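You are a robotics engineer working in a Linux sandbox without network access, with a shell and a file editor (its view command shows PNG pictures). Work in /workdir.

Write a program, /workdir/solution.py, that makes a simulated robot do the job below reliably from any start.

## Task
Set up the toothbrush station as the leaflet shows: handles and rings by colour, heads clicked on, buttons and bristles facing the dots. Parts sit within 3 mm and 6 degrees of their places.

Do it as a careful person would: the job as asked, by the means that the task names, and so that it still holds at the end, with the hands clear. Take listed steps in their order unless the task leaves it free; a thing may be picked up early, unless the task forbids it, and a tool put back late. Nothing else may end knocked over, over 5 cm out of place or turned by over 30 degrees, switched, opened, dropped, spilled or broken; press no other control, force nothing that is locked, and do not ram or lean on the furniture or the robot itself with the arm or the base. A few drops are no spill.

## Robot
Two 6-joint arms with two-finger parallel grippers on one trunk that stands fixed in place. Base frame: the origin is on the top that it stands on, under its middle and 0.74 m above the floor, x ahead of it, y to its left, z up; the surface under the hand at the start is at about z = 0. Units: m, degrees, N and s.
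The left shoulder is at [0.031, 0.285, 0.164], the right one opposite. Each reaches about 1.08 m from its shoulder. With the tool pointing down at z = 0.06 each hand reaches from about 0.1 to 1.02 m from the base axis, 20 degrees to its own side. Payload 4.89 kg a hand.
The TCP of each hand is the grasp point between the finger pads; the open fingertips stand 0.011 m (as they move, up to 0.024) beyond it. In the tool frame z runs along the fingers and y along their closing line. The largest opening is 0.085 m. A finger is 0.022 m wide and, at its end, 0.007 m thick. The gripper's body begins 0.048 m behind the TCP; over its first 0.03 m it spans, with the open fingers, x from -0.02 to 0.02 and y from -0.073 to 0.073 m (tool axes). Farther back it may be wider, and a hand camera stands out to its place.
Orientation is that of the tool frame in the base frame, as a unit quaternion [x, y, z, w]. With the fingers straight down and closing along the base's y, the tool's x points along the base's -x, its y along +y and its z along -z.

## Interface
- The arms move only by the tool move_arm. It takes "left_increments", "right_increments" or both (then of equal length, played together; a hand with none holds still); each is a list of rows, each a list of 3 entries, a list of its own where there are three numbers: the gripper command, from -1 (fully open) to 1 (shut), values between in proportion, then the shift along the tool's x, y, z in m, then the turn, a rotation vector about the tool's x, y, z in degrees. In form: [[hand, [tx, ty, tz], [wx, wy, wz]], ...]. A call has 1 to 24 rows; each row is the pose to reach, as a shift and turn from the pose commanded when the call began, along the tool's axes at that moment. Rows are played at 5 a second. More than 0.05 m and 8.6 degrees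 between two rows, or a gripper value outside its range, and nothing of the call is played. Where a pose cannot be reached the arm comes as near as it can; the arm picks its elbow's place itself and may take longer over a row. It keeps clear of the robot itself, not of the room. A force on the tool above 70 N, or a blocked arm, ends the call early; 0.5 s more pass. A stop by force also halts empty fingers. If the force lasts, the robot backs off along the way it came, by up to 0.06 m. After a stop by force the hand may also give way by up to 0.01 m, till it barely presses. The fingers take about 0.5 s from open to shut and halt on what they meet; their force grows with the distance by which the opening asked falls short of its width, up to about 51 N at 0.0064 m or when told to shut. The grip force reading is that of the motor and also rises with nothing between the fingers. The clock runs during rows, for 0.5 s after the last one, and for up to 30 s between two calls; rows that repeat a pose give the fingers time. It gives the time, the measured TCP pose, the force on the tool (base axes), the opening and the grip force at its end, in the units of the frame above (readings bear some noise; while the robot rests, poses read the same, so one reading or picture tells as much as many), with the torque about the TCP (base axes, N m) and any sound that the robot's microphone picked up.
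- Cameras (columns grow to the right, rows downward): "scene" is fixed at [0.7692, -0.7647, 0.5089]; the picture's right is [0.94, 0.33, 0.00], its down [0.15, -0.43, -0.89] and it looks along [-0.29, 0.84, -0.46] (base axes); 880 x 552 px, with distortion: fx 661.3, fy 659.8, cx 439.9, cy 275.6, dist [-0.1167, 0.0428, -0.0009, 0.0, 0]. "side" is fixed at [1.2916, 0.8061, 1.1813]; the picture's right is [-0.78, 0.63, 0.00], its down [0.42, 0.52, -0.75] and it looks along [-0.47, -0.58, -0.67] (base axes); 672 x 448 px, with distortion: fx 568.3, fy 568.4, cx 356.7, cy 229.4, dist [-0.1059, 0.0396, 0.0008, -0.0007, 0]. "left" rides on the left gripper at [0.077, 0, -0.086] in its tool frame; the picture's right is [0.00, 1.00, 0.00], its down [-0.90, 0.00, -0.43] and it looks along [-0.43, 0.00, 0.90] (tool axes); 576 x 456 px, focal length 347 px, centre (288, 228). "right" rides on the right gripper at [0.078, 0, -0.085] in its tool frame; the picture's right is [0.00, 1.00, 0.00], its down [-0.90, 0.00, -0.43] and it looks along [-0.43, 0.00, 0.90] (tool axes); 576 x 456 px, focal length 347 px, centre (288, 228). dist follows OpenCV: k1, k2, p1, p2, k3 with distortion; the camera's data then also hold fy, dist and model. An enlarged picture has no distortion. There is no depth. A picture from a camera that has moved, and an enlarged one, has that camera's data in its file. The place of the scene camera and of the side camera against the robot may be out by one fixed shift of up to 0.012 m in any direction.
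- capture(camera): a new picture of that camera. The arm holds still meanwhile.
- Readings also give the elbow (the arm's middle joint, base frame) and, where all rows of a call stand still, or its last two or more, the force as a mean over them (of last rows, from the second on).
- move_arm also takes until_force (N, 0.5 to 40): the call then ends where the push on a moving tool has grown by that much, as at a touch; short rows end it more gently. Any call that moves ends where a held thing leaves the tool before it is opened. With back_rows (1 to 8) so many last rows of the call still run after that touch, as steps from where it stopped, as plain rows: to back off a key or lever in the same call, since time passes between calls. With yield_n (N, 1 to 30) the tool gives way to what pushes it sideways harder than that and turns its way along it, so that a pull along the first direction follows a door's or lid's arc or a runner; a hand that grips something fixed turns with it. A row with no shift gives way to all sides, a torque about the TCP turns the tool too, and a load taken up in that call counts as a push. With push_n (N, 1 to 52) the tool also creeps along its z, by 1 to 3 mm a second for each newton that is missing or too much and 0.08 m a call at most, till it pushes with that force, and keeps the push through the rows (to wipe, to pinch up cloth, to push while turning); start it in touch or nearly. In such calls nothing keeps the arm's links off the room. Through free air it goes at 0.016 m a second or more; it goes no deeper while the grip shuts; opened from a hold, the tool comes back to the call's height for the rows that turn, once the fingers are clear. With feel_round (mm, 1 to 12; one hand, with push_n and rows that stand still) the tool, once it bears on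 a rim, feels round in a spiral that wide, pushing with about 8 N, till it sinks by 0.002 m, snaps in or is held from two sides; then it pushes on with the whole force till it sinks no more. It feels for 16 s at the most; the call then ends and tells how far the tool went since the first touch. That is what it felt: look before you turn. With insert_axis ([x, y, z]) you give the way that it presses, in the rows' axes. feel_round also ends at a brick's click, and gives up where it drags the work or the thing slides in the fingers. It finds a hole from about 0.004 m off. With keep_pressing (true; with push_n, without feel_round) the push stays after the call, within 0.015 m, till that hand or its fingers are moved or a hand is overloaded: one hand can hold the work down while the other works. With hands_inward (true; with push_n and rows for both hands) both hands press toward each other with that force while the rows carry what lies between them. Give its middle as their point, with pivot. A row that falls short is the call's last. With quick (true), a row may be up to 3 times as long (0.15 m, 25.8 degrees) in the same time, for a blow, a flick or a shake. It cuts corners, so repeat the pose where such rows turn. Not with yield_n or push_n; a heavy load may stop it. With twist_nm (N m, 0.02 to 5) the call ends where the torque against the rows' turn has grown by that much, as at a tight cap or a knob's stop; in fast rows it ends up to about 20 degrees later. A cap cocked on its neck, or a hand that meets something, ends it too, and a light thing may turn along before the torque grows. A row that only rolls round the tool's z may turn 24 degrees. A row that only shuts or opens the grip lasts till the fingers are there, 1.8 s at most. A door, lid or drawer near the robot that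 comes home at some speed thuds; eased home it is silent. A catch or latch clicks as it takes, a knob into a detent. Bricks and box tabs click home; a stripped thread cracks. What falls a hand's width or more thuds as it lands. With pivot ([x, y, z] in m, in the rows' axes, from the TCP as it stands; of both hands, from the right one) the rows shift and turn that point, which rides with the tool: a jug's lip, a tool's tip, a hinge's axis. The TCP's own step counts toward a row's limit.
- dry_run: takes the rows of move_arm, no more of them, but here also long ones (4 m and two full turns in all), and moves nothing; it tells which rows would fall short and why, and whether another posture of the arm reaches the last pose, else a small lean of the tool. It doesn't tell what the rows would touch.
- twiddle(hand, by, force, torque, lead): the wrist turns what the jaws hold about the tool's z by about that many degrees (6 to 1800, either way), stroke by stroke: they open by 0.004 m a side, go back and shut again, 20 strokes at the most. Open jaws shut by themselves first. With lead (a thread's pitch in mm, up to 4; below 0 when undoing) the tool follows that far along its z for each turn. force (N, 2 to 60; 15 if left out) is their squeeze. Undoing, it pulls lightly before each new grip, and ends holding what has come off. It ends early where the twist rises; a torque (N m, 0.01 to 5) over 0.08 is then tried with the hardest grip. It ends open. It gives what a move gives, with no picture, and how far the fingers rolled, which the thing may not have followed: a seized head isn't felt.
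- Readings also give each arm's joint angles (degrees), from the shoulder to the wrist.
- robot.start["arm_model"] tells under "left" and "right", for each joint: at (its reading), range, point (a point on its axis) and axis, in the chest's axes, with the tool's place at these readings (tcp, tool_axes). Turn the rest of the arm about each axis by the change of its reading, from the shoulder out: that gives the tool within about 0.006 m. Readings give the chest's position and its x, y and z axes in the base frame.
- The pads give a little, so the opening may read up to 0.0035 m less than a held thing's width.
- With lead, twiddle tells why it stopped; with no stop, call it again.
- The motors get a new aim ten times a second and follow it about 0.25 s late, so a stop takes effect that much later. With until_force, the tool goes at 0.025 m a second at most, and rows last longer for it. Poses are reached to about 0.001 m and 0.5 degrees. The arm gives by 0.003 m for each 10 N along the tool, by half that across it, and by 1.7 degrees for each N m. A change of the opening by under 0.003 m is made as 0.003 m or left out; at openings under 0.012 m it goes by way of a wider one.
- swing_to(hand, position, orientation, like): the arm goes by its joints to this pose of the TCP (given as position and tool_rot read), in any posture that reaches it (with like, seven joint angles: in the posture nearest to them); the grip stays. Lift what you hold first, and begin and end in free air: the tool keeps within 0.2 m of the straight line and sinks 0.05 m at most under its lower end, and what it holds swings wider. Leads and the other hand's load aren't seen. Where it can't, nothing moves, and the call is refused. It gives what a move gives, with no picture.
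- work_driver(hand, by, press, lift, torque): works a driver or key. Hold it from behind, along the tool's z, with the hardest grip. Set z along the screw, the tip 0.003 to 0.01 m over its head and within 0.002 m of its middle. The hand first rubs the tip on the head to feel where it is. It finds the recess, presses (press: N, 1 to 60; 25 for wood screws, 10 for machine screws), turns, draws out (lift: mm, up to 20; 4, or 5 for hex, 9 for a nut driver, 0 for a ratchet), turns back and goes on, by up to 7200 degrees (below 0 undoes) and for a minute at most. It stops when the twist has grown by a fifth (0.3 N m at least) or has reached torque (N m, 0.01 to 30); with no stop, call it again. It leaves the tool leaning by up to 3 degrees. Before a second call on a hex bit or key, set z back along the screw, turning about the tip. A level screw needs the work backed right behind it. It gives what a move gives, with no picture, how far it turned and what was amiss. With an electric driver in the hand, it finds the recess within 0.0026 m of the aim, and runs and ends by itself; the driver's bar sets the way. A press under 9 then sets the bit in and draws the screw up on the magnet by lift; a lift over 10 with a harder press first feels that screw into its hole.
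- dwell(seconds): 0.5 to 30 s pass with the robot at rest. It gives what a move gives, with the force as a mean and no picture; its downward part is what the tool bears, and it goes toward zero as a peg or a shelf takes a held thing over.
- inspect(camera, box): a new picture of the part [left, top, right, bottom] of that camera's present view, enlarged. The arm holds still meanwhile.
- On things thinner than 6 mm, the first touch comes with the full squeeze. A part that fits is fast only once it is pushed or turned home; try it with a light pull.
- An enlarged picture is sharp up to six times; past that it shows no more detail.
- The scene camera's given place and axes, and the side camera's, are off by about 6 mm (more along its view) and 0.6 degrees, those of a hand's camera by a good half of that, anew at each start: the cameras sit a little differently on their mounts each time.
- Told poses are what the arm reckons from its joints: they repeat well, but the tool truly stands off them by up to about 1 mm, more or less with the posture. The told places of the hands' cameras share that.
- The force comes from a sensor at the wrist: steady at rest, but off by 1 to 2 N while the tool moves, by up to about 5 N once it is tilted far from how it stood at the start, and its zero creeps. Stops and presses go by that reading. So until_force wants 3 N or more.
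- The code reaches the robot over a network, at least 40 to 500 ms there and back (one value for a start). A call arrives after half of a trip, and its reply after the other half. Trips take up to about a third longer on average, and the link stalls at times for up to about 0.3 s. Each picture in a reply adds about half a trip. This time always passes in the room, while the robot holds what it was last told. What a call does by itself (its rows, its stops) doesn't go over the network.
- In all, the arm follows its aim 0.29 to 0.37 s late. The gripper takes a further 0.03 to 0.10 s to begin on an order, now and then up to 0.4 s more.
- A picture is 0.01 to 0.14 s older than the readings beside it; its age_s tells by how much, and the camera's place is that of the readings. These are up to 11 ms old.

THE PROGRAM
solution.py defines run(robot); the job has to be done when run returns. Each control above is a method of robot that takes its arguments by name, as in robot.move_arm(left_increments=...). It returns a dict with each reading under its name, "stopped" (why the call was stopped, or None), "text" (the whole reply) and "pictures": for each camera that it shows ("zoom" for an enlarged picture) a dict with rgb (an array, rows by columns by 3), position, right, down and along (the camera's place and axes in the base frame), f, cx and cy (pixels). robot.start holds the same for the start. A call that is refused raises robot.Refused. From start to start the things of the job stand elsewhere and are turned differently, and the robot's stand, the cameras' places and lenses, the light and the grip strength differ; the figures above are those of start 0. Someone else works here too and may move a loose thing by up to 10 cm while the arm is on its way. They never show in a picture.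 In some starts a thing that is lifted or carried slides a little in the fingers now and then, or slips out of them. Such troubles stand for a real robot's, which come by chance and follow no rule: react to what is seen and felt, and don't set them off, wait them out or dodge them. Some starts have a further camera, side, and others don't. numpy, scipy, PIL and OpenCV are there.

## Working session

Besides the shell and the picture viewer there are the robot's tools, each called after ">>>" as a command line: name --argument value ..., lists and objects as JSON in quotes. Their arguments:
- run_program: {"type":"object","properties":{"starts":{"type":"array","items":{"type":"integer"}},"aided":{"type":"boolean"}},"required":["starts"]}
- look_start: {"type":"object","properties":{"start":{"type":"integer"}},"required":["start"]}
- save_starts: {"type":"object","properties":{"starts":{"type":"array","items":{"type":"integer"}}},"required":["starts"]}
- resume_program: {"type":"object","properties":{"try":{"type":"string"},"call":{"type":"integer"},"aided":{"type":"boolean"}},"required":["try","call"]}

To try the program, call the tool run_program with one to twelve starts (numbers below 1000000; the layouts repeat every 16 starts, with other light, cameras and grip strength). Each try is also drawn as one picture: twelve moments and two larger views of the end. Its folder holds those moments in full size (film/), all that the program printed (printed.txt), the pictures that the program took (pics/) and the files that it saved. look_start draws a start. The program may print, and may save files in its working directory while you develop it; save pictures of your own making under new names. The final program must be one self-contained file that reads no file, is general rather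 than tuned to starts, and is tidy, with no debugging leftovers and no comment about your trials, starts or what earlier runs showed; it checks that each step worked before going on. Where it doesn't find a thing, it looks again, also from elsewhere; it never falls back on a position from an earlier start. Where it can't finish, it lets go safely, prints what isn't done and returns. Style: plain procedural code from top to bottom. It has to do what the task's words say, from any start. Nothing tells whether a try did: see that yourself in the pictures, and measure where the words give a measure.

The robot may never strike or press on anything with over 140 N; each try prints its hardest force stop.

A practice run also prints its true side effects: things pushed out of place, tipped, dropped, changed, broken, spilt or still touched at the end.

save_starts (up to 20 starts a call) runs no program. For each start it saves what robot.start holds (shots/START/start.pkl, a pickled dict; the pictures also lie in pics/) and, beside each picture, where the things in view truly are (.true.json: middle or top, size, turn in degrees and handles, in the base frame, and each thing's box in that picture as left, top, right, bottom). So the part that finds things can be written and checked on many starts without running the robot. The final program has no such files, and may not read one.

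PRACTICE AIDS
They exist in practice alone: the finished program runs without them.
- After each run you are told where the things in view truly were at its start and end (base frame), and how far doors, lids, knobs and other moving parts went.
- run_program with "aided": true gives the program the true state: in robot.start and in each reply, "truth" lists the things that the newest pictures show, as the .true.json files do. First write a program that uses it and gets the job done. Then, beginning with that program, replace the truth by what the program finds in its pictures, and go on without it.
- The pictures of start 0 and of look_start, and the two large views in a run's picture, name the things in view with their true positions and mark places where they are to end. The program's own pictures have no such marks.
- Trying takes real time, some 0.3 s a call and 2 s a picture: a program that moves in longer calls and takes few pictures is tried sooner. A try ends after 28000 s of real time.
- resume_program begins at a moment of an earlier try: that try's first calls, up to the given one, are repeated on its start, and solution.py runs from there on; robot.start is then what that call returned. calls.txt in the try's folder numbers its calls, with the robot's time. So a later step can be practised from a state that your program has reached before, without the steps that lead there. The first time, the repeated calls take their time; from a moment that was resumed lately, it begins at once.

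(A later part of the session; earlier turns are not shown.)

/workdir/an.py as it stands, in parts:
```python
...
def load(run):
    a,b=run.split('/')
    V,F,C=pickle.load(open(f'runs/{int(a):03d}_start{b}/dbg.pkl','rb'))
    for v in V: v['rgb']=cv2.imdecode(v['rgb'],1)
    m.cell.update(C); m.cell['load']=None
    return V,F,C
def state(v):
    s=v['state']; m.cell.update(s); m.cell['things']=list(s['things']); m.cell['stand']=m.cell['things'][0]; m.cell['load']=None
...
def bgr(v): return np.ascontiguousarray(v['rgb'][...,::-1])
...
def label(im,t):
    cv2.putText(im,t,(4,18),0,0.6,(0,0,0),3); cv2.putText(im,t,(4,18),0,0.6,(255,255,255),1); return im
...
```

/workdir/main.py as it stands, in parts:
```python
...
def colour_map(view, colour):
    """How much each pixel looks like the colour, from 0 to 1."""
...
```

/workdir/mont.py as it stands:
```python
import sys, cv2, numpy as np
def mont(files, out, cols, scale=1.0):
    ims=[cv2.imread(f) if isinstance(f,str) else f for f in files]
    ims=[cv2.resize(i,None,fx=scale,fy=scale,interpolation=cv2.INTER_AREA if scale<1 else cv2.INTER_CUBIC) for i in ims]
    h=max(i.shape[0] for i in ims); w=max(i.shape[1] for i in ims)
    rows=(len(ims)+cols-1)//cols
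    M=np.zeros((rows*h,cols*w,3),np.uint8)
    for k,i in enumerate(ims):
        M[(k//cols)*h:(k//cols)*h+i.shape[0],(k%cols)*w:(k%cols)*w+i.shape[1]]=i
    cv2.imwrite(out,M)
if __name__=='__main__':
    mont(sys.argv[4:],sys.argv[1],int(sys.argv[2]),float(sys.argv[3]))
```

View /workdir/m1.png

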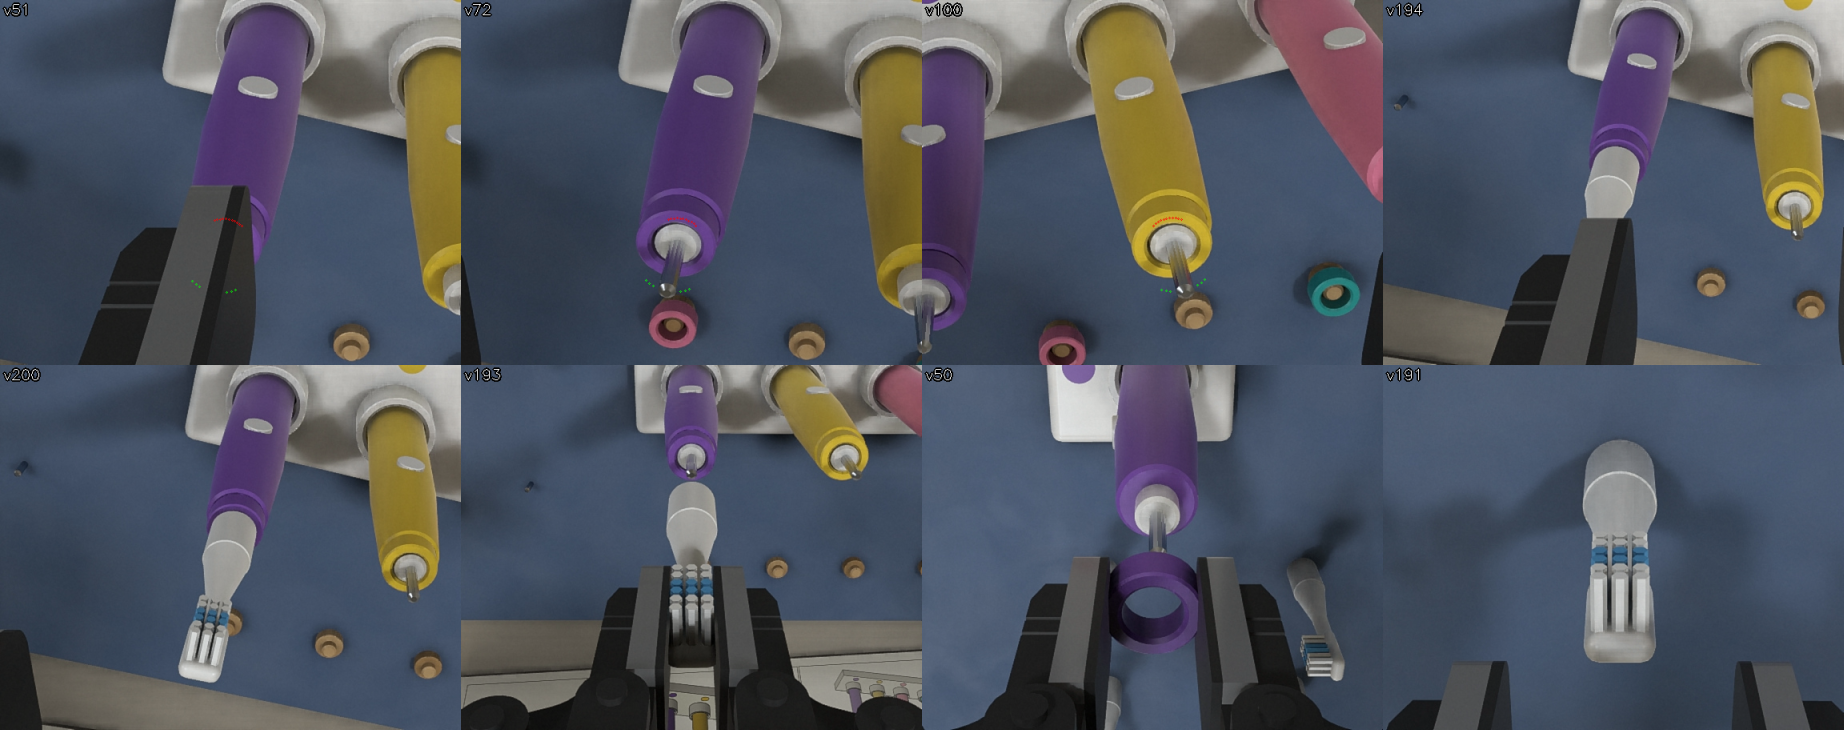

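```bash
cd /workdir; f=runs/012_start3/dbg.txt; n=$(grep -n "do_step head 1 0" $f | cut -d: -f1); sed -n "$n,+48p" $f | grep -v "^  t[0-9].*F\[.*[0-9]  $" | cut -c1-190; grep -n "do_step head 1 1" -A 60 $f | grep "FAIL\|fit\|^[0-9]*-[<>]" | head -20 | cut -c1-190; sed -n 1277,1340p $f | grep -v check_hold | cut -c1-190 | head -50
```

```text
> do_step head 1 0 cpu 203
> survey head white cpu 203
  t3382 [455.1 118.5 329.9] lean 0 roll 41 sw 42 F[0.8, 1.6, -0.4] w85.2  ['hardest press of base, trunk or arm so far: 80 N', 'stops so far: 4']
  t3384 [456.3  -1.5 329.4] lean 0 roll 32 sw 33 F[0.8, 1.9, -0.4] w85.2  ['hardest press of base, trunk or arm so far: 80 N', 'stops so far: 4']
  t3387 [ 458.5 -121.4  329.7] lean 0 roll 20 sw 21 F[0.5, 1.5, -0.7] w85.2  ['hardest press of base, trunk or arm so far: 80 N', 'stops so far: 4']
  t3389 [ 459.9 -241.5  329.6] lean 0 roll 5 sw 6 F[0.6, 1.7, -0.4] w85.2  ['hardest press of base, trunk or arm so far: 80 N', 'stops so far: 4']
  t3392 [ 459.9 -341.2  329.9] lean 0 roll -24 sw -8 F[-0.1, 1.8, -0.3] w85.2  ['hardest press of base, trunk or arm so far: 80 N', 'stops so far: 4']
> stand_from_dots cpu 204
< stand_from_dots [533.6 -119.8 24.0] yaw 0.6 tilt 0.0
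  explain v448 ring purple n=144 score=0.11 [602.2 -69.2 17.5] yaw 0.0 tilt 90.0 
  explain v449 ring purple n=32 score=0.04 [606.8 -26.6 8.0] yaw 0.6 tilt 0.0 
  explain v451 ring purple n=29 score=0.04 [621.3 73.3 8.0] yaw 0.6 tilt 0.0 
  explain v452 ring purple n=15 score=0.02 [620.5 138.9 8.0] yaw 0.6 tilt 0.0 
  explain v450 head white n=685 score=0.70 [522.6 84.0 17.2] yaw 91.5 tilt 94.3 | err [ 0.7 -0.5  0.4] dyaw 179.5 tilt 95
  explain v451 head white n=615 score=0.14 [609.0 71.6 30.3] yaw -161.0 tilt 2.4 
  explain v450 head white n=602 score=0.69 [554.1 155.4 8.0] yaw -125.8 tilt 0.0 | err [-2.1 -1.2 -0.5] dyaw -141.8 tilt 0
  explain v448 head white n=564 score=0.09 [623.0 -198.1 28.0] yaw -179.7 tilt 1.3 
  explain v448 head white n=522 score=0.25 [598.4 -85.2 38.4] yaw -149.2 tilt 7.7 
  explain v451 head white n=421 score=0.10 [634.8 11.0 43.8] yaw 53.1 tilt 76.0 
  explain v449 head white n=395 score=0.10 [602.2 -117.5 21.7] yaw -142.9 tilt 2.4 
  explain v449 head white n=378 score=0.15 [624.8 -39.2 8.0] yaw -139.0 tilt 0.0 
  explain v450 head white n=364 score=0.08 [598.3 -0.3 22.4] yaw 160.4 tilt 4.9 
  explain v450 head white n=324 score=0.14 [606.8 -67.8 50.1] yaw 171.5 tilt 76.2 
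  explain v448 head white n=60 score=0.01 [571.4 -195.2 24.0] yaw -155.5 tilt 0.0 
  explain v449 head white n=49 score=0.09 [602.1 -208.9 2.8] yaw 35.2 tilt 12.3 
  explain v452 head white n=48 score=0.03 [612.5 130.0 8.0] yaw -29.4 tilt 0.0 
> pick cpu 209
> choose_grip cpu 209
< choose_grip [0.0 -0.0 78.0] yaw -0.0 tilt 180.0
  t3403 [555.  155.7 126. ] lean 0 roll -15 sw 39 F[0.4, 1.6, -0.2] w30.0  ['hardest press of base, trunk or arm so far: 80 N', 'stops so far: 4']
  fit#1564 pick v[453] head white q=0.46 [553.4 155.8 8.0] yaw -127.7 tilt 0.0 d=[ 0.1 -0.8  0. ] r=[ 0.   0.  -1.9] | err [-2.8 -0.7 -0.5] dyaw -143.7 tilt 0
  t3405 [554.2 156.5 126.1] lean 0 roll -13 sw 39 F[0.5, 1.3, -0.8] w30.0  ['hardest press of base, trunk or arm so far: 80 N', 'stops so far: 4']
  t3408 [554.  156.   85.8] lean 0 roll -13 sw 39 F[-0.1, 1.5, -0.3] w30.0 {'until_force': 6} ['hardest press of base, trunk or arm so far: 80 N', 'stops so far: 4']
  t3409 [554.  156.   85.8] lean 0 roll -13 sw 39 F[0.0, 1.8, -0.1] w30.0  ['hardest press of base, trunk or arm so far: 80 N', 'stops so far: 4']
  t3411 [552.8 155.5  85.8] lean 0 roll -13 sw 39 F[0.3, 1.2, -0.4] w30.0  ['hardest press of base, trunk or arm so far: 80 N', 'stops so far: 4']
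  t3412 [552.9 155.5  85.8] lean 0 roll -13 sw 39 F[0.1, 1.1, -0.3] w30.0  ['hardest press of base, trunk or arm so far: 80 N', 'stops so far: 4']
  t3414 [553.6 156.6  85.6] lean 0 roll -13 sw 39 F[0.0, 0.6, -0.5] w30.0  ['hardest press of base, trunk or arm so far: 80 N', 'stops so far: 4']
  t3415 [553.9 156.6  86.1] lean 0 roll -13 sw 39 F[0.1, 0.9, -0.1] w11.2  ['hardest press of base, trunk or arm so far: 80 N', 'stops so far: 4']
  t3417 [553.5 155.9 126.3] lean 0 roll -13 sw 39 F[-0.4, 1.9, -1.0] w11.2  ['hardest press of base, trunk or arm so far: 80 N', 'stops so far: 4']
  fit#1565 check_hold v[454] head white q=0.67 [553.1 156.1 48.4] yaw -127.8 tilt 4.7 d=[-0.7 -0.5  0.4] r=[ 0.4  4.7 -0. ] | err [-1.2 -0.8 -0.4] dyaw 176.2 tilt 6
  fit#1566 check_hold v[454] head white q=0.63 [554.0 156.9 45.6] yaw -127.7 tilt 4.2 d=[-1.8 -0.3  4.6] r=[1.8 3.8 0. ] | err [-0.8  1.  -3.2] dyaw 176.3 tilt 6
  fit#1567 check_hold v[454] head white q=0.61 [554.4 157.5 43.7] yaw -127.8 tilt 3.0 d=[-2.5 -0.3  9.7] r=[ 1.8  2.4 -0. ] | err [ 0.2  2.4 -5. ] dyaw 176.2 tilt 6
  fit#1568 check_hold v[454] head white q=0.55 [553.1 156.1 48.0] yaw -127.8 tilt 0.0 d=[-0.7 -0.5  0. ] r=[ 0. -0. -0.] | err [ 0.9  1.5 -0.5] dyaw 176.2 tilt 6
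> fit_on 1 cpu 210
> choose_turn 1 head cpu 210
< choose_turn 0
  t3423 [ 449.9 -151.8  145.2] lean 4 roll -162 sw 19 F[-0.6, 1.6, -1.7] w11.2  ['hardest press of base, trunk or arm so far: 80 N', 'stops so far: 4']
  t3427 [ 524.7 -151.9  277.8] lean 4 roll -164 sw 16 F[-0.2, 1.3, -0.7] w11.2  ['hardest press of base, trunk or arm so far: 80 N', 'stops so far: 4']
  fit#1569 check_hold v[455] head white q=0.74 [531.0 -152.8 200.7] yaw 0.5 tilt 2.0 d=[ 0.2 -0.2  0.4] r=[ 0.1  1.9 -0. ] | err [ 3.4 -0.8  0.1] dyaw 176.5 tilt 2
2617-> survey head white cpu 210
2624-> stand_from_dots cpu 211
2625-< stand_from_dots [533.9 -119.8 24.0] yaw 0.7 tilt 0.0
2643-> finish_head 1 cpu 217
2645-  fit#1615 finish_head v[462] head white q=0.64 [533.4 -149.9 154.4] yaw -3.3 tilt 0.1 d=[-0.1  1.1 -2.6] r=[ 0.1  0.  -3.9] | err [ 2.3 -0.2 -3.1] dyaw 175.7 tilt 2
2646-  fit#1616 finish_head v[462] head white q=0.64 [533.4 -149.9 154.6] yaw -3.2 tilt 0.1 d=[ 0.   1.1 -8.4] r=[ 0.1  0.  -3.8] | err [ 2.4 -0.2 -2.9] dyaw 175.8 tilt 2
2647-  fit#1617 finish_head v[462] head white q=0.63 [533.5 -150.0 154.8] yaw -3.1 tilt 0.1 d=[  0.1   1.1 -14.2] r=[ 0.1  0.  -3.8] | err [ 2.5 -0.2 -2.7] dyaw 175.9 tilt 2
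2648-> regrip 1 head cpu 217
2656-< regrip 
2676-  fit#1618 finish_head v[463] head white q=0.00 [533.4 -151.1 157.0] yaw 0.7 tilt 0.0 d=[ 0. -0.  0.] r=[0. 0. 0.] | err [ 1.4 -2.1 -0.5] dyaw -177.3 tilt 1
  t1849 [554.1  79.4 126. ] lean 0 roll -145 sw 34 F[0.6, 1.0, -0.2] w30.4  
  t1851 [554.3  79.5  86.3] lean 0 roll -145 sw 34 F[-0.3, 0.4, -0.3] w30.4 {'until_force': 6} 
  t1853 [554.2  79.5  86.4] lean 0 roll -145 sw 34 F[0.3, 0.5, 0.1] w11.2  
  t1855 [554.6  78.7 126.2] lean 0 roll -145 sw 34 F[1.4, 1.0, -1.7] w11.2  
> fit_on 3 cpu 53
> choose_turn 3 head cpu 53
< choose_turn 0
  t1859 [455.3 -29.9 146.4] lean 1 roll -150 sw 31 F[0.9, 1.1, 1.4] w11.2  
  t1862 [532.  -29.  291.7] lean 2 roll -154 sw 27 F[0.2, 1.6, 24.3] w10.8  
  fit#513 find_handle v[204] ringed purple q=0.00 [530.6 -30.1 24.0] yaw 1.1 tilt 0.2 d=[0. 0. 0.] r=[ 0. -0.  0.] | err [-10.5  -0.3  -0.5] dyaw -0.9 tilt 9
> let_go cpu 53
> set_down cpu 53
!! FAIL play it slipped out of the fingers
  t1866 [509.8  61.9 242.6] lean 16 roll -149 sw 32 F[0.5, 0.8, -0.6] w0.0  ['heard: thud', 'stopped in row 9 (right hand): the held thing left the tool; the comma']
  t1867 [509.7  62.  242.2] lean 16 roll -149 sw 32 F[0.8, 0.6, -0.6] w30.0  
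  t1869 [509.5  61.8 282.2] lean 16 roll -149 sw 32 F[1.0, 0.2, -0.8] w30.0  
> do_step handle 3 1 cpu 54
> survey handle purple cpu 54
  t1875 [459.4 113.9 330.1] lean 1 roll 25 sw 41 F[0.9, 0.3, -1.1] w85.2  
  t1876 [454.9 118.9 330.1] lean 0 roll 41 sw 42 F[0.6, 0.4, -1.4] w85.2  
  t1879 [456.2  -1.4 330.1] lean 0 roll 32 sw 33 F[0.3, 0.9, -1.3] w85.2  
  t1881 [ 458.5 -121.   330.6] lean 0 roll 20 sw 21 F[0.2, 1.4, -0.7] w85.2  
  t1884 [ 460.2 -242.   330. ] lean 0 roll 5 sw 6 F[0.4, 1.1, -1.0] w85.2  
  t1886 [ 459.1 -341.4  330.1] lean 0 roll -24 sw -8 F[0.7, 1.7, -0.8] w85.2  
> stand_from_dots cpu 54
< stand_from_dots [532.4 -120.8 24.0] yaw 0.7 tilt 0.0
  explain v208 handle purple n=2387 score=0.77 [529.7 -31.6 15.5] yaw 0.5 tilt 8.6 | err [-0.5 -0.  -9.9] dyaw -0.5 tilt 9
  explain v208 ring purple n=40 score=0.06 [627.6 96.1 8.0] yaw 0.7 tilt 0.0 
  explain v209 ring purple n=35 score=0.06 [625.0 156.2 8.0] yaw 0.7 tilt 0.0 
  explain v208 ring purple n=32 score=0.06 [644.7 77.6 8.0] yaw 0.7 tilt 0.0 
  explain v205 ring purple n=31 score=0.05 [622.5 -101.9 24.0] yaw 0.7 tilt 0.0 
  explain v207 ring purple n=22 score=0.03 [632.8 37.1 8.0] yaw 0.7 tilt 0.0 
  explain v205 ring purple n=20 score=0.03 [644.7 -88.7 8.0] yaw 0.7 tilt 0.0 
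  explain v207 ring purple n=15 score=0.03 [642.4 13.1 8.0] yaw 0.7 tilt 0.0 
  explain v207 head white n=863 score=0.74 [499.2 68.1 15.3] yaw 152.8 tilt 90.7 | err [-0.3 -1.9  1.8] dyaw -21.2 tilt 92
  explain v207 head white n=708 score=0.84 [453.4 153.2 8.0] yaw 2.5 tilt 0.0 | err [ 0.4  0.3 -0.5] dyaw 1.5 tilt 0
  explain v207 head white n=586 score=0.71 [551.8 153.4 9.9] yaw -79.8 tilt 5.1 | err [-0.3 -0.3  1.3] dyaw -80.8 tilt 0
  explain v208 head white n=209 score=0.06 [629.7 57.6 5.2] yaw -179.5 tilt 7.4 
  explain v205 head white n=176 score=0.07 [621.1 -88.1 30.6] yaw 136.7 tilt 1.6 
  explain v207 head white n=146 score=0.06 [625.5 -3.7 55.1] yaw 84.8 tilt 104.0 
  explain v206 head white n=128 score=0.07 [635.6 -40.8 8.0] yaw -138.1 tilt 0.0 
> finish_handle 3 cpu 57
< finish_handle False
> look_closer cpu 57
  t1895 [542.5   6.6 279.5] lean 0 roll 119 sw 30 F[1.2, 0.3, 0.1] w85.2  
  t1901 [545.9 -57.1 279.5] lean 0 roll -60 sw 24 F[0.5, 1.0, -0.5] w85.2  
  t1903 [546.1 -60.1 279.2] lean 0 roll -67 sw 24 F[0.7, 0.6, -1.0] w85.2  
  explain v210 handle purple n=17761 score=0.81 [529.9 -31.6 24.6] yaw 0.5 tilt 9.1 | err [ 0.1  0.7 -0.9] dyaw -0.5 tilt 9
< look_closer 
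> pick cpu 58
```

```bash
cd /workdir; f=runs/012_start3/dbg.txt; n=$(grep -n "hardest press" $f | head -1 | cut -d: -f1); sed -n "$((n-14)),+18p" $f | cut -c1-230; grep -o "hardest press[^']*" $f | uniq -c; grep -n "no free way" $f | head -2;  python3 - <<'EOF'
import an, cv2, numpy as np, main as m
from mont import mont
V,F,C=an.load('12/3')
ims=[]
for j in (448,450,451,453):
    v=V[j]; an.state(v)
    ims+=[an.label(an.bgr(v),f'v{j}'), cv2.cvtColor((m.colour_map(v,'white')*255).astype(np.uint8),cv2.COLOR_GRAY2BGR)]
mont(ims,'m1.png',4,0.8)
EOF
```

```text
  t2897 [489.2 144.3 279.6] lean 66 roll -39 sw 58 F[0.6, 0.8, -1.2] w29.6  
> look_closer cpu 172
  t2903 [497.3 169.7 280.3] lean 18 roll 87 sw 48 F[0.3, 0.5, -1.2] w29.6  
  t2906 [500.5 179.3 279.8] lean 0 roll 132 sw 43 F[-0.1, 0.3, -0.2] w29.6  
  t2912 [505.   65.4 279.9] lean 0 roll -48 sw 36 F[0.0, 0.7, -1.0] w29.6  
  t2913 [504.3  60.5 279.7] lean 0 roll -56 sw 36 F[0.3, 1.3, -0.9] w29.6  
  explain v392 head white n=16358 score=0.86 [532.4 125.7 18.5] yaw -76.0 tilt 94.4 | err [-2.3  1.1  2.5] dyaw 22.0 tilt 92
< look_closer 
> pick cpu 172
> choose_grip cpu 172
< choose_grip [23.2 0.0 22.3] yaw 180.0 tilt 120.0
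  t2918 [543.7 103.2  79. ] lean 37 roll -77 sw 24 F[1.1, 1.3, -0.5] w29.6  
  fit#1294 pick v[394] head white q=0.75 [532.5 125.7 18.5] yaw -3.7 tilt 94.2 d=[ 0.  -0.1  0. ] r=[-1.  0. -0.] | err [-2.4  1.   2.6] dyaw 94.3 tilt 92
  t2920 [543.5 103.1  79.1] lean 37 roll -76 sw 24 F[1.2, 1.1, -0.5] w29.6  
  t2923 [547.2 105.7  79.1] lean 37 roll -76 sw 24 F[1.5, 1.0, -1.4] w29.6 {'until_force': 6} ['the right forearm leant on something, up to 80 N', 'hardest press of base, trunk or arm so far: 79 N', 'stops so far: 1', 'stopped in 
!! FAIL close_at the fingers met something
> let_go cpu 172
  t2925 [547.  105.5 279.6] lean 37 roll -76 sw 24 F[0.9, 1.4, -0.7] w29.6  ['hardest press of base, trunk or arm so far: 79 N', 'stops so far: 1']
> do_step head 2 3 cpu 172
     34 hardest press of base, trunk or arm so far: 79 N
    553 hardest press of base, trunk or arm so far: 80 N
```

View /workdir/m1.png

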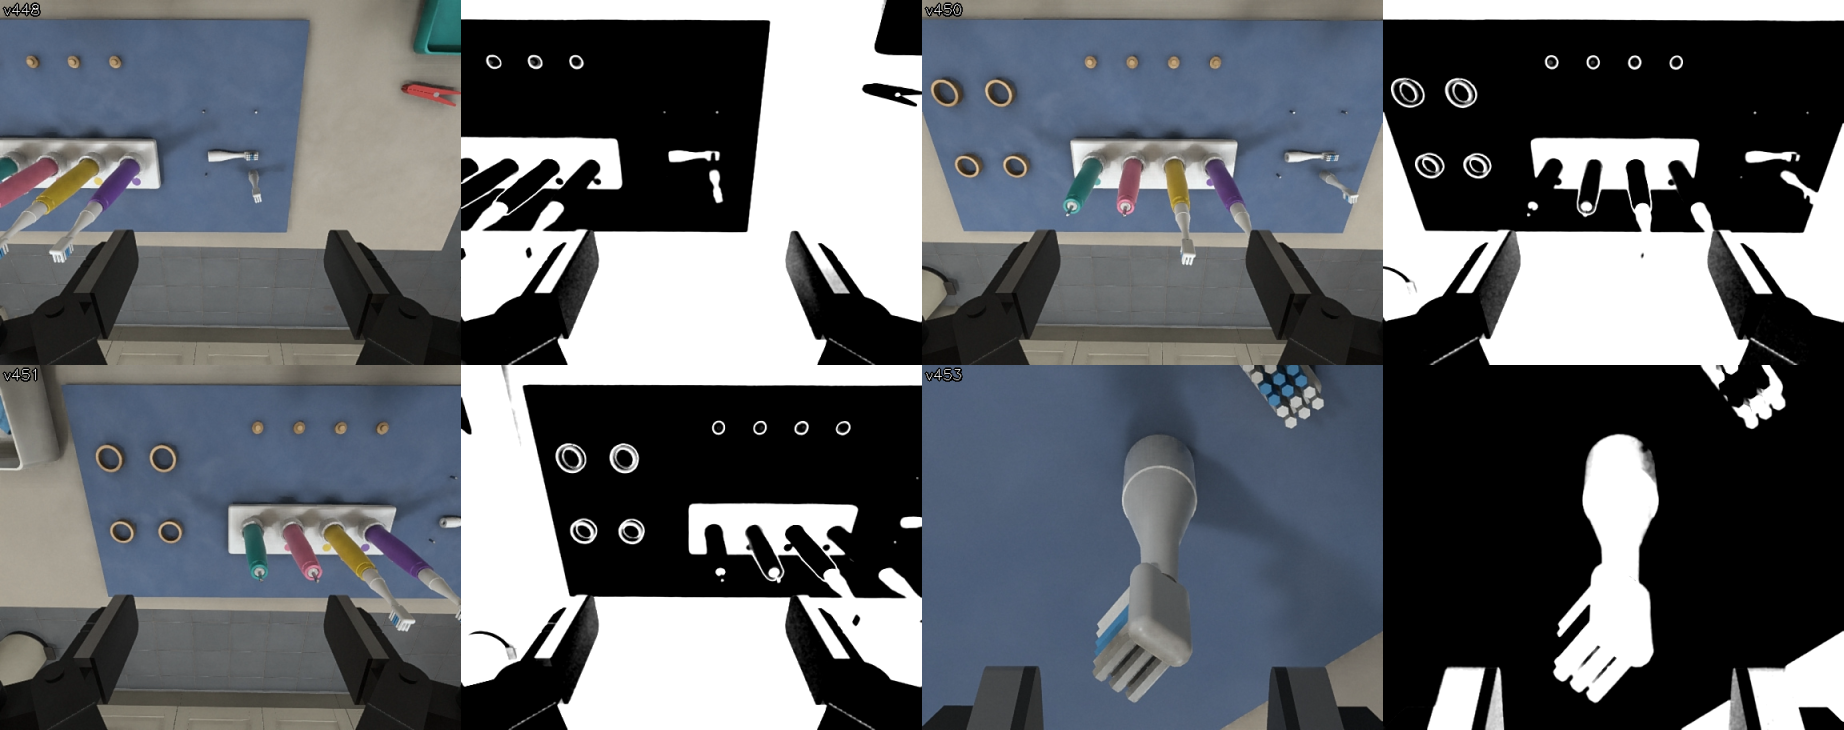

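```bash
cd /workdir; f=runs/012_start3/dbg.txt; n=$(grep -n "do_step head 2 1" $f | cut -d: -f1); e=$(grep -n "do_step head 2 3" $f | cut -d: -f1); sed -n "$n,${e}p" $f | grep -v "score=0.[0-3]\|cpu\|stand_from\| 3[23][0-9]\.[0-9 ]\] lean 0\|FAIL require" | cut -c1-175 | sed -n 1,110p
```

```text
  t2699 [455.  119.4 354.9] lean 0 roll 41 sw 42 F[0.5, -0.4, -0.5] w85.2  
  explain v374 head white n=881 score=0.75 [499.2 68.0 15.4] yaw 152.8 tilt 91.1 | err [-0.3 -1.9  1.7] dyaw -21.2 tilt 92
  explain v374 head white n=576 score=0.69 [552.9 154.6 8.0] yaw -34.0 tilt 0.0 | err [-0.4 -0.6 -0.5] dyaw -35.0 tilt 0
  fit#1241 finish_head v[377] head white q=0.71 [530.9 -91.4 156.2] yaw 0.7 tilt 0.0 d=[ 0.   0.1 -0.7] r=[-0.  -0.   0.1] | err [-0.1 -0.3 -1.3] dyaw -1.3 tilt 0
  fit#1242 finish_head v[377] head white q=0.72 [530.9 -91.3 156.4] yaw 2.4 tilt 0.4 d=[ 0.1  0.1 -6.6] r=[0.4 0.  1.8] | err [-0.  -0.4 -1.1] dyaw 0.4 tilt 0
  fit#1243 finish_head v[377] head white q=0.48 [530.8 -91.3 164.1] yaw 4.2 tilt 0.2 d=[-0.1  0.1 -4.9] r=[0.2 0.  3.6] | err [-0.2 -0.3  6.6] dyaw 2.2 tilt 0
  t2724 [531.2 -91.7 274. ] lean 1 roll -161 sw 21 F[0.1, 1.4, -0.6] w30.0  
  t2727 [531.2 -91.8 234.4] lean 1 roll -161 sw 21 F[0.2, 0.8, -0.3] w30.0 {'until_force': 6} 
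  t2729 [531.2 -91.8 234.6] lean 1 roll -161 sw 21 F[0.0, 1.1, -0.2] w11.2  
< regrip 
  t2730 [531.3 -91.6 234.5] lean 1 roll -161 sw 21 F[-0.4, 1.0, 6.0] w11.2  
  t2732 [532.1 -91.4 234.4] lean 1 roll -161 sw 21 F[-0.7, 0.6, 12.9] w11.2  
  t2733 [531.9 -92.  234.3] lean 1 roll -161 sw 21 F[-1.3, 0.8, 19.0] w11.2  
  t2734 [532.2 -91.7 234.3] lean 1 roll -161 sw 21 F[-1.2, 0.8, 25.8] w11.2  
  t2736 [533.  -91.6 234. ] lean 1 roll -161 sw 21 F[-1.3, 0.6, 31.5] w11.2  
  t2737 [533.3 -91.3 233.8] lean 1 roll -161 sw 21 F[-1.0, 0.3, 37.2] w10.8  
  t2739 [533.5 -91.2 233.4] lean 1 roll -161 sw 21 F[-0.9, 0.5, 40.5] w10.8  
  t2740 [534.  -90.9 230.9] lean 1 roll -161 sw 21 F[-0.4, -0.1, 43.5] w10.8  
  t2742 [533.7 -90.9 228.2] lean 1 roll -161 sw 21 F[-0.6, -0.3, 43.2] w10.8  
  t2743 [533.5 -90.8 221.4] lean 1 roll -161 sw 21 F[-0.4, -0.8, 34.8] w10.8  
  t2744 [533.5 -90.6 221.3] lean 1 roll -161 sw 21 F[-0.4, -0.9, 41.3] w10.8  
  t2746 [533.8 -90.5 220.7] lean 1 roll -161 sw 21 F[-0.2, -0.4, 46.7] w10.8  
  t2747 [534.5 -91.  220. ] lean 1 roll -161 sw 21 F[-0.1, 0.3, 50.7] w10.8  
  t2748 [534.4 -91.1 218. ] lean 2 roll -161 sw 21 F[0.2, -0.1, 52.3] w10.4  
  t2750 [534.7 -90.9 216.2] lean 2 roll -161 sw 21 F[0.0, -0.8, 54.4] w10.8  
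  t2751 [534.4 -90.3 210.8] lean 2 roll -161 sw 21 F[0.5, 0.0, 50.3] w11.6  
  t2753 [531.4 -91.5 210.9] lean 1 roll -161 sw 21 F[1.4, 0.8, 1.6] w11.6  
  t2754 [531.4 -91.6 209.8] lean 0 roll -161 sw 21 F[0.6, 0.0, -0.7] w30.4  
  t2756 [531.2 -91.4 280. ] lean 0 roll -161 sw 21 F[0.7, 1.2, -2.1] w30.4  
  t2758 [610.  -68.6 340.2] lean 0 roll -145 sw 21 F[-0.1, 0.4, -1.6] w30.4  
  fit#1244 finish_head v[378] head white q=0.00 [530.9 -91.4 157.0] yaw 0.6 tilt 0.0 d=[0. 0. 0.] r=[ 0.  0. -0.] | err [-2.1 -1.4 -0.5] dyaw -1.4 tilt 1
  fit#1245 finish_head v[378] head white q=0.00 [530.9 -91.4 163.0] yaw 0.6 tilt 0.0 d=[0. 0. 0.] r=[ 0.  0. -0.] | err [-2.1 -1.4  5.5] dyaw -1.4 tilt 1
  fit#1246 finish_head v[378] head white q=0.00 [530.9 -91.4 169.0] yaw 0.6 tilt 0.0 d=[0. 0. 0.] r=[ 0.  0. -0.] | err [-2.1 -1.4 11.5] dyaw -1.4 tilt 1
< finish_head False
< choose_grip [0.0 -0.0 78.0] yaw -0.0 tilt 180.0
  t2763 [553.2 154.9 125.5] lean 0 roll -107 sw 39 F[0.5, 1.1, -0.8] w30.0  
  fit#1247 pick v[379] head white q=0.50 [553.0 154.8 8.0] yaw -34.6 tilt 0.0 d=[-0.   0.3  0. ] r=[ 0.   0.  -0.6] | err [-1.3 -0.3 -0.5] dyaw -35.6 tilt 0
  t2764 [553.2 154.9 125.7] lean 0 roll -106 sw 39 F[0.3, 1.1, -0.7] w30.0  
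  t2767 [553.5 155.1  86.6] lean 0 roll -106 sw 39 F[-0.4, 0.8, -0.6] w30.0 {'until_force': 6} 
  t2769 [552.3 155.   86.7] lean 0 roll -106 sw 39 F[-0.1, 0.5, -0.7] w30.4  
  t2770 [552.3 155.   86.7] lean 0 roll -106 sw 39 F[-0.1, 0.6, -0.7] w30.4  
  t2772 [553.1 154.3  86.7] lean 0 roll -106 sw 39 F[-0.5, 0.8, -0.7] w30.4  
  t2773 [554.  155.1  86.6] lean 0 roll -106 sw 39 F[0.0, 1.1, -0.8] w30.4  
  t2774 [554.2 155.1  86.6] lean 0 roll -106 sw 39 F[1.0, 1.6, -0.6] w16.4  
!! FAIL close_at the fingers didn't close on it as they should
  t2776 [554.  155.   86.4] lean 0 roll -106 sw 39 F[0.4, 0.7, -0.9] w31.6  
  t2778 [553.  154.6 280.8] lean 0 roll -106 sw 39 F[0.8, 1.0, -1.7] w31.6  
  explain v382 head white n=871 score=0.73 [499.3 68.0 15.2] yaw 152.8 tilt 90.8 | err [-0.2 -1.9  1.6] dyaw -21.2 tilt 92
  explain v382 head white n=630 score=0.81 [553.7 154.6 8.0] yaw 3.4 tilt 0.0 | err [-0.3 -0.2 -0.5] dyaw 2.4 tilt 0
  fit#1275 finish_head v[385] head white q=0.87 [530.9 -90.3 153.7] yaw 2.8 tilt 0.4 d=[ 0.   1.1 -3.3] r=[ 0.4 -0.   2. ] | err [-2.1 -0.5 -3.8] dyaw 0.8 tilt 1
  fit#1276 finish_head v[385] head white q=0.87 [531.0 -90.3 153.8] yaw 2.8 tilt 0.4 d=[ 0.1  1.1 -9.2] r=[ 0.4 -0.   2. ] | err [-2.  -0.5 -3.7] dyaw 0.8 tilt 1
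  fit#1277 finish_head v[385] head white q=0.46 [530.9 -90.4 162.6] yaw 5.2 tilt 0.2 d=[ 0.   1.  -6.4] r=[ 0.2 -0.   4.4] | err [-2.1 -0.4  5.1] dyaw 3.2 tilt 1
  t2808 [530.8 -90.8 271.4] lean 0 roll -161 sw 21 F[0.9, 1.9, 0.0] w30.4  
  t2811 [530.7 -90.7 231.7] lean 0 roll -161 sw 21 F[1.3, 1.2, -0.4] w30.4 {'until_force': 6} 
  t2812 [530.7 -90.7 231.9] lean 0 roll -161 sw 21 F[0.5, 1.3, 0.2] w10.8  
< regrip 
  t2814 [530.9 -90.6 231.8] lean 0 roll -161 sw 21 F[0.1, 0.9, 7.0] w10.8  
  t2815 [531.  -91.  231.8] lean 0 roll -161 sw 21 F[0.3, 0.9, 12.7] w10.8  
  t2817 [531.  -90.6 231.7] lean 0 roll -161 sw 21 F[-0.2, 0.7, 19.0] w10.8  
  t2818 [531.7 -91.  231.8] lean 0 roll -161 sw 21 F[-1.2, 0.7, 25.4] w10.8  
  t2819 [531.5 -90.3 231.8] lean 1 roll -161 sw 21 F[-1.1, 0.3, 31.7] w10.8  
  t2821 [532.5 -89.7 231.7] lean 1 roll -161 sw 22 F[-2.3, -0.4, 38.0] w10.8  
  t2822 [532.9 -89.9 230.7] lean 1 roll -161 sw 22 F[-1.0, -0.2, 42.0] w10.8  
  t2824 [533.1 -89.8 227.6] lean 1 roll -161 sw 22 F[-0.1, -0.5, 42.3] w10.8  
  t2825 [533.  -89.7 225.3] lean 1 roll -161 sw 22 F[-0.3, -0.2, 42.8] w10.8  
  t2826 [533.4 -89.7 222.6] lean 1 roll -161 sw 22 F[-0.3, 0.1, 43.1] w10.8  
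  t2828 [532.7 -90.2 216. ] lean 1 roll -161 sw 21 F[-0.1, 0.6, 36.7] w10.4  
  t2829 [533.2 -90.2 216. ] lean 1 roll -161 sw 21 F[-0.9, 0.2, 42.1] w10.4  
  t2831 [533.3 -89.9 216. ] lean 1 roll -161 sw 22 F[-1.7, -0.4, 48.2] w10.4  
  t2832 [533.5 -90.1 215.6] lean 1 roll -161 sw 21 F[-1.8, -0.6, 54.3] w10.8  
  t2833 [533.6 -89.4 210.7] lean 1 roll -161 sw 22 F[-0.9, -0.1, 50.0] w11.6  
  t2835 [531.4 -90.7 210.8] lean 0 roll -161 sw 21 F[1.8, 1.4, 1.7] w11.6  
  t2836 [530.4 -90.1 209.5] lean 0 roll -161 sw 21 F[0.7, 0.7, -0.8] w30.4  
  t2838 [530.4 -90.2 279.7] lean 0 roll -161 sw 21 F[0.2, 0.9, -1.5] w30.4  
  fit#1278 finish_head v[386] head white q=0.00 [530.9 -91.4 157.0] yaw 0.8 tilt 0.0 d=[-0.  0.  0.] r=[ 0.  0. -0.] | err [-2.1 -1.4 -0.5] dyaw -2.2 tilt 0
  fit#1279 finish_head v[386] head white q=0.00 [530.9 -91.4 163.0] yaw 0.8 tilt 0.0 d=[-0.  0.  0.] r=[ 0.  0. -0.] | err [-2.1 -1.4  5.5] dyaw -2.2 tilt 0
  fit#1280 finish_head v[386] head white q=0.00 [530.9 -91.4 169.0] yaw 0.8 tilt 0.0 d=[-0.  0.  0.] r=[ 0.  0. -0.] | err [-2.1 -1.4 11.5] dyaw -2.2 tilt 0
< finish_head False
  t2845 [415.   20.  280.2] lean 0 roll -26 sw 37 F[0.0, 0.8, 0.3] w30.4  
  t2852 [481.6 159.8 279.5] lean 0 roll 152 sw 43 F[0.0, 0.2, -0.2] w30.4  
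  t2853 [483.9 165.  279.3] lean 0 roll 159 sw 43 F[0.1, 0.2, -0.6] w30.4  
  explain v387 head white n=18502 score=0.79 [500.2 68.0 15.6] yaw 152.8 tilt 91.8 | err [-0.4 -1.9  1.4] dyaw -21.2 tilt 92
< look_closer 
< choose_grip [21.2 0.0 22.3] yaw 180.0 tilt 120.0
  t2859 [479.3  78.1  76.2] lean 32 roll 73 sw 49 F[0.1, 0.9, -0.8] w30.4  
  fit#1283 pick v[389] head white q=0.99 [500.6 68.1 15.6] yaw 153.8 tilt 91.8 d=[ 0.   0.2 -0.3] r=[-0.2  0.   0. ] | err [ 0.  -1.8  1.4] dyaw -20.2 tilt 92
  t2861 [480.1  78.7  76.4] lean 32 roll 73 sw 49 F[0.8, 1.3, -1.3] w30.4  
  t2864 [480.   78.7  35.3] lean 32 roll 73 sw 49 F[-0.1, 1.1, -0.9] w30.4 {'until_force': 6} 
  t2866 [480.   78.7  35.4] lean 32 roll 73 sw 49 F[-0.3, 1.0, -0.7] w30.4  
  t2867 [480.1  77.7  35.6] lean 32 roll 73 sw 49 F[0.4, 1.4, -1.2] w30.4  
  t2868 [480.1  77.7  35.5] lean 32 roll 73 sw 49 F[0.4, 1.7, -1.3] w30.4  
  t2870 [480.   79.   35.4] lean 32 roll 73 sw 49 F[0.6, 0.9, -1.0] w30.4  
  t2872 [480.   78.9  35.4] lean 32 roll 73 sw 49 F[0.9, 1.0, -0.5] w14.8  
  t2874 [480.   78.9  76.1] lean 32 roll 73 sw 49 F[0.2, 1.2, -2.0] w14.8  
  fit#1284 check_hold v[390] head white q=0.66 [502.3 69.1 55.6] yaw 155.1 tilt 91.3 d=[-0.6  1.3 -0.9] r=[0.3 0.6 0. ] | err [ 1.7 -0.9  1.8] dyaw -1.9 tilt 90
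  fit#1285 check_hold v[390] head white q=0.61 [504.9 67.7 54.7] yaw 154.2 tilt 94.0 d=[ 5.4  1.3 -4.1] r=[ 0.3 -2.1  0. ] | err [ 4.3 -2.3 -1. ] dyaw -2.8 tilt 90
  fit#1286 check_hold v[390] head white q=0.16 [505.8 67.3 42.8] yaw 153.2 tilt 100.0 d=[ 0.5  1.3 -4.8] r=[-1.5 -8.2  0. ] | err [  6.   -1.7 -16.9] dyaw -3.8 tilt 90
  fit#1287 check_hold v[390] head white q=0.69 [501.5 69.5 56.0] yaw 154.6 tilt 91.9 d=[-0.2  1.3  0. ] r=[0. 0. 0.] | err [ 1.  -0.3  1.7] dyaw -2.4 tilt 90
  t2880 [493.2 138.8  73.8] lean 60 roll -44 sw 57 F[-0.1, 0.9, -1.9] w14.8  
  t2882 [493.1 138.8  73.6] lean 60 roll -44 sw 57 F[0.0, 1.0, -1.7] w14.8  
  fit#1288 check_hold v[391] head white q=0.35 [505.0 117.8 41.7] yaw 119.8 tilt 5.7 d=[-3.3 -1.2 -9. ] r=[-1.1 -5.8  0. ] | err [  3.2  -5.1 -10.8] dyaw -101.2 tilt 2
  fit#1289 check_hold v[391] head white q=0.27 [505.9 116.7 38.1] yaw 119.9 tilt 6.5 d=[-4.7 -1.4 -5.5] r=[-1.2 -6.5 -0. ] | err [  4.3  -6.7 -14.4] dyaw -101.1 tilt 2
  fit#1290 check_hold v[391] head white q=0.26 [505.4 114.6 34.2] yaw 119.8 tilt 3.7 d=[-6.2  0.  -2.4] r=[-0.1 -3.9  0. ] | err [  3.5  -6.8 -18.2] dyaw -101.2 tilt 2
  fit#1291 check_hold v[391] head white q=0.29 [502.0 119.0 50.6] yaw 119.8 tilt 0.3 d=[-0.7  0.9  0. ] r=[0. 0. 0.] | err [-1.2 -0.2 -1.9] dyaw -101.2 tilt 2
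  t2884 [488.9 144.1  47.9] lean 66 roll -39 sw 58 F[0.4, 1.3, -1.6] w14.8 {'until_force': 5} 
  t2886 [489.3 144.8  48.1] lean 66 roll -39 sw 58 F[0.0, 0.9, -1.3] w14.8  
  t2887 [489.2 144.8  48.2] lean 66 roll -39 sw 58 F[0.1, 0.9, -1.3] w14.8  
  t2889 [489.2 144.8  48.2] lean 66 roll -39 sw 58 F[-0.1, 0.8, -1.4] w14.8  
  t2890 [489.4 143.2  47.9] lean 66 roll -39 sw 58 F[0.1, 0.9, -1.2] w14.8  
  t2893 [489.6 143.5  34.2] lean 66 roll -39 sw 58 F[-0.1, 0.6, -1.1] w14.8 {'until_force': 4} 
```

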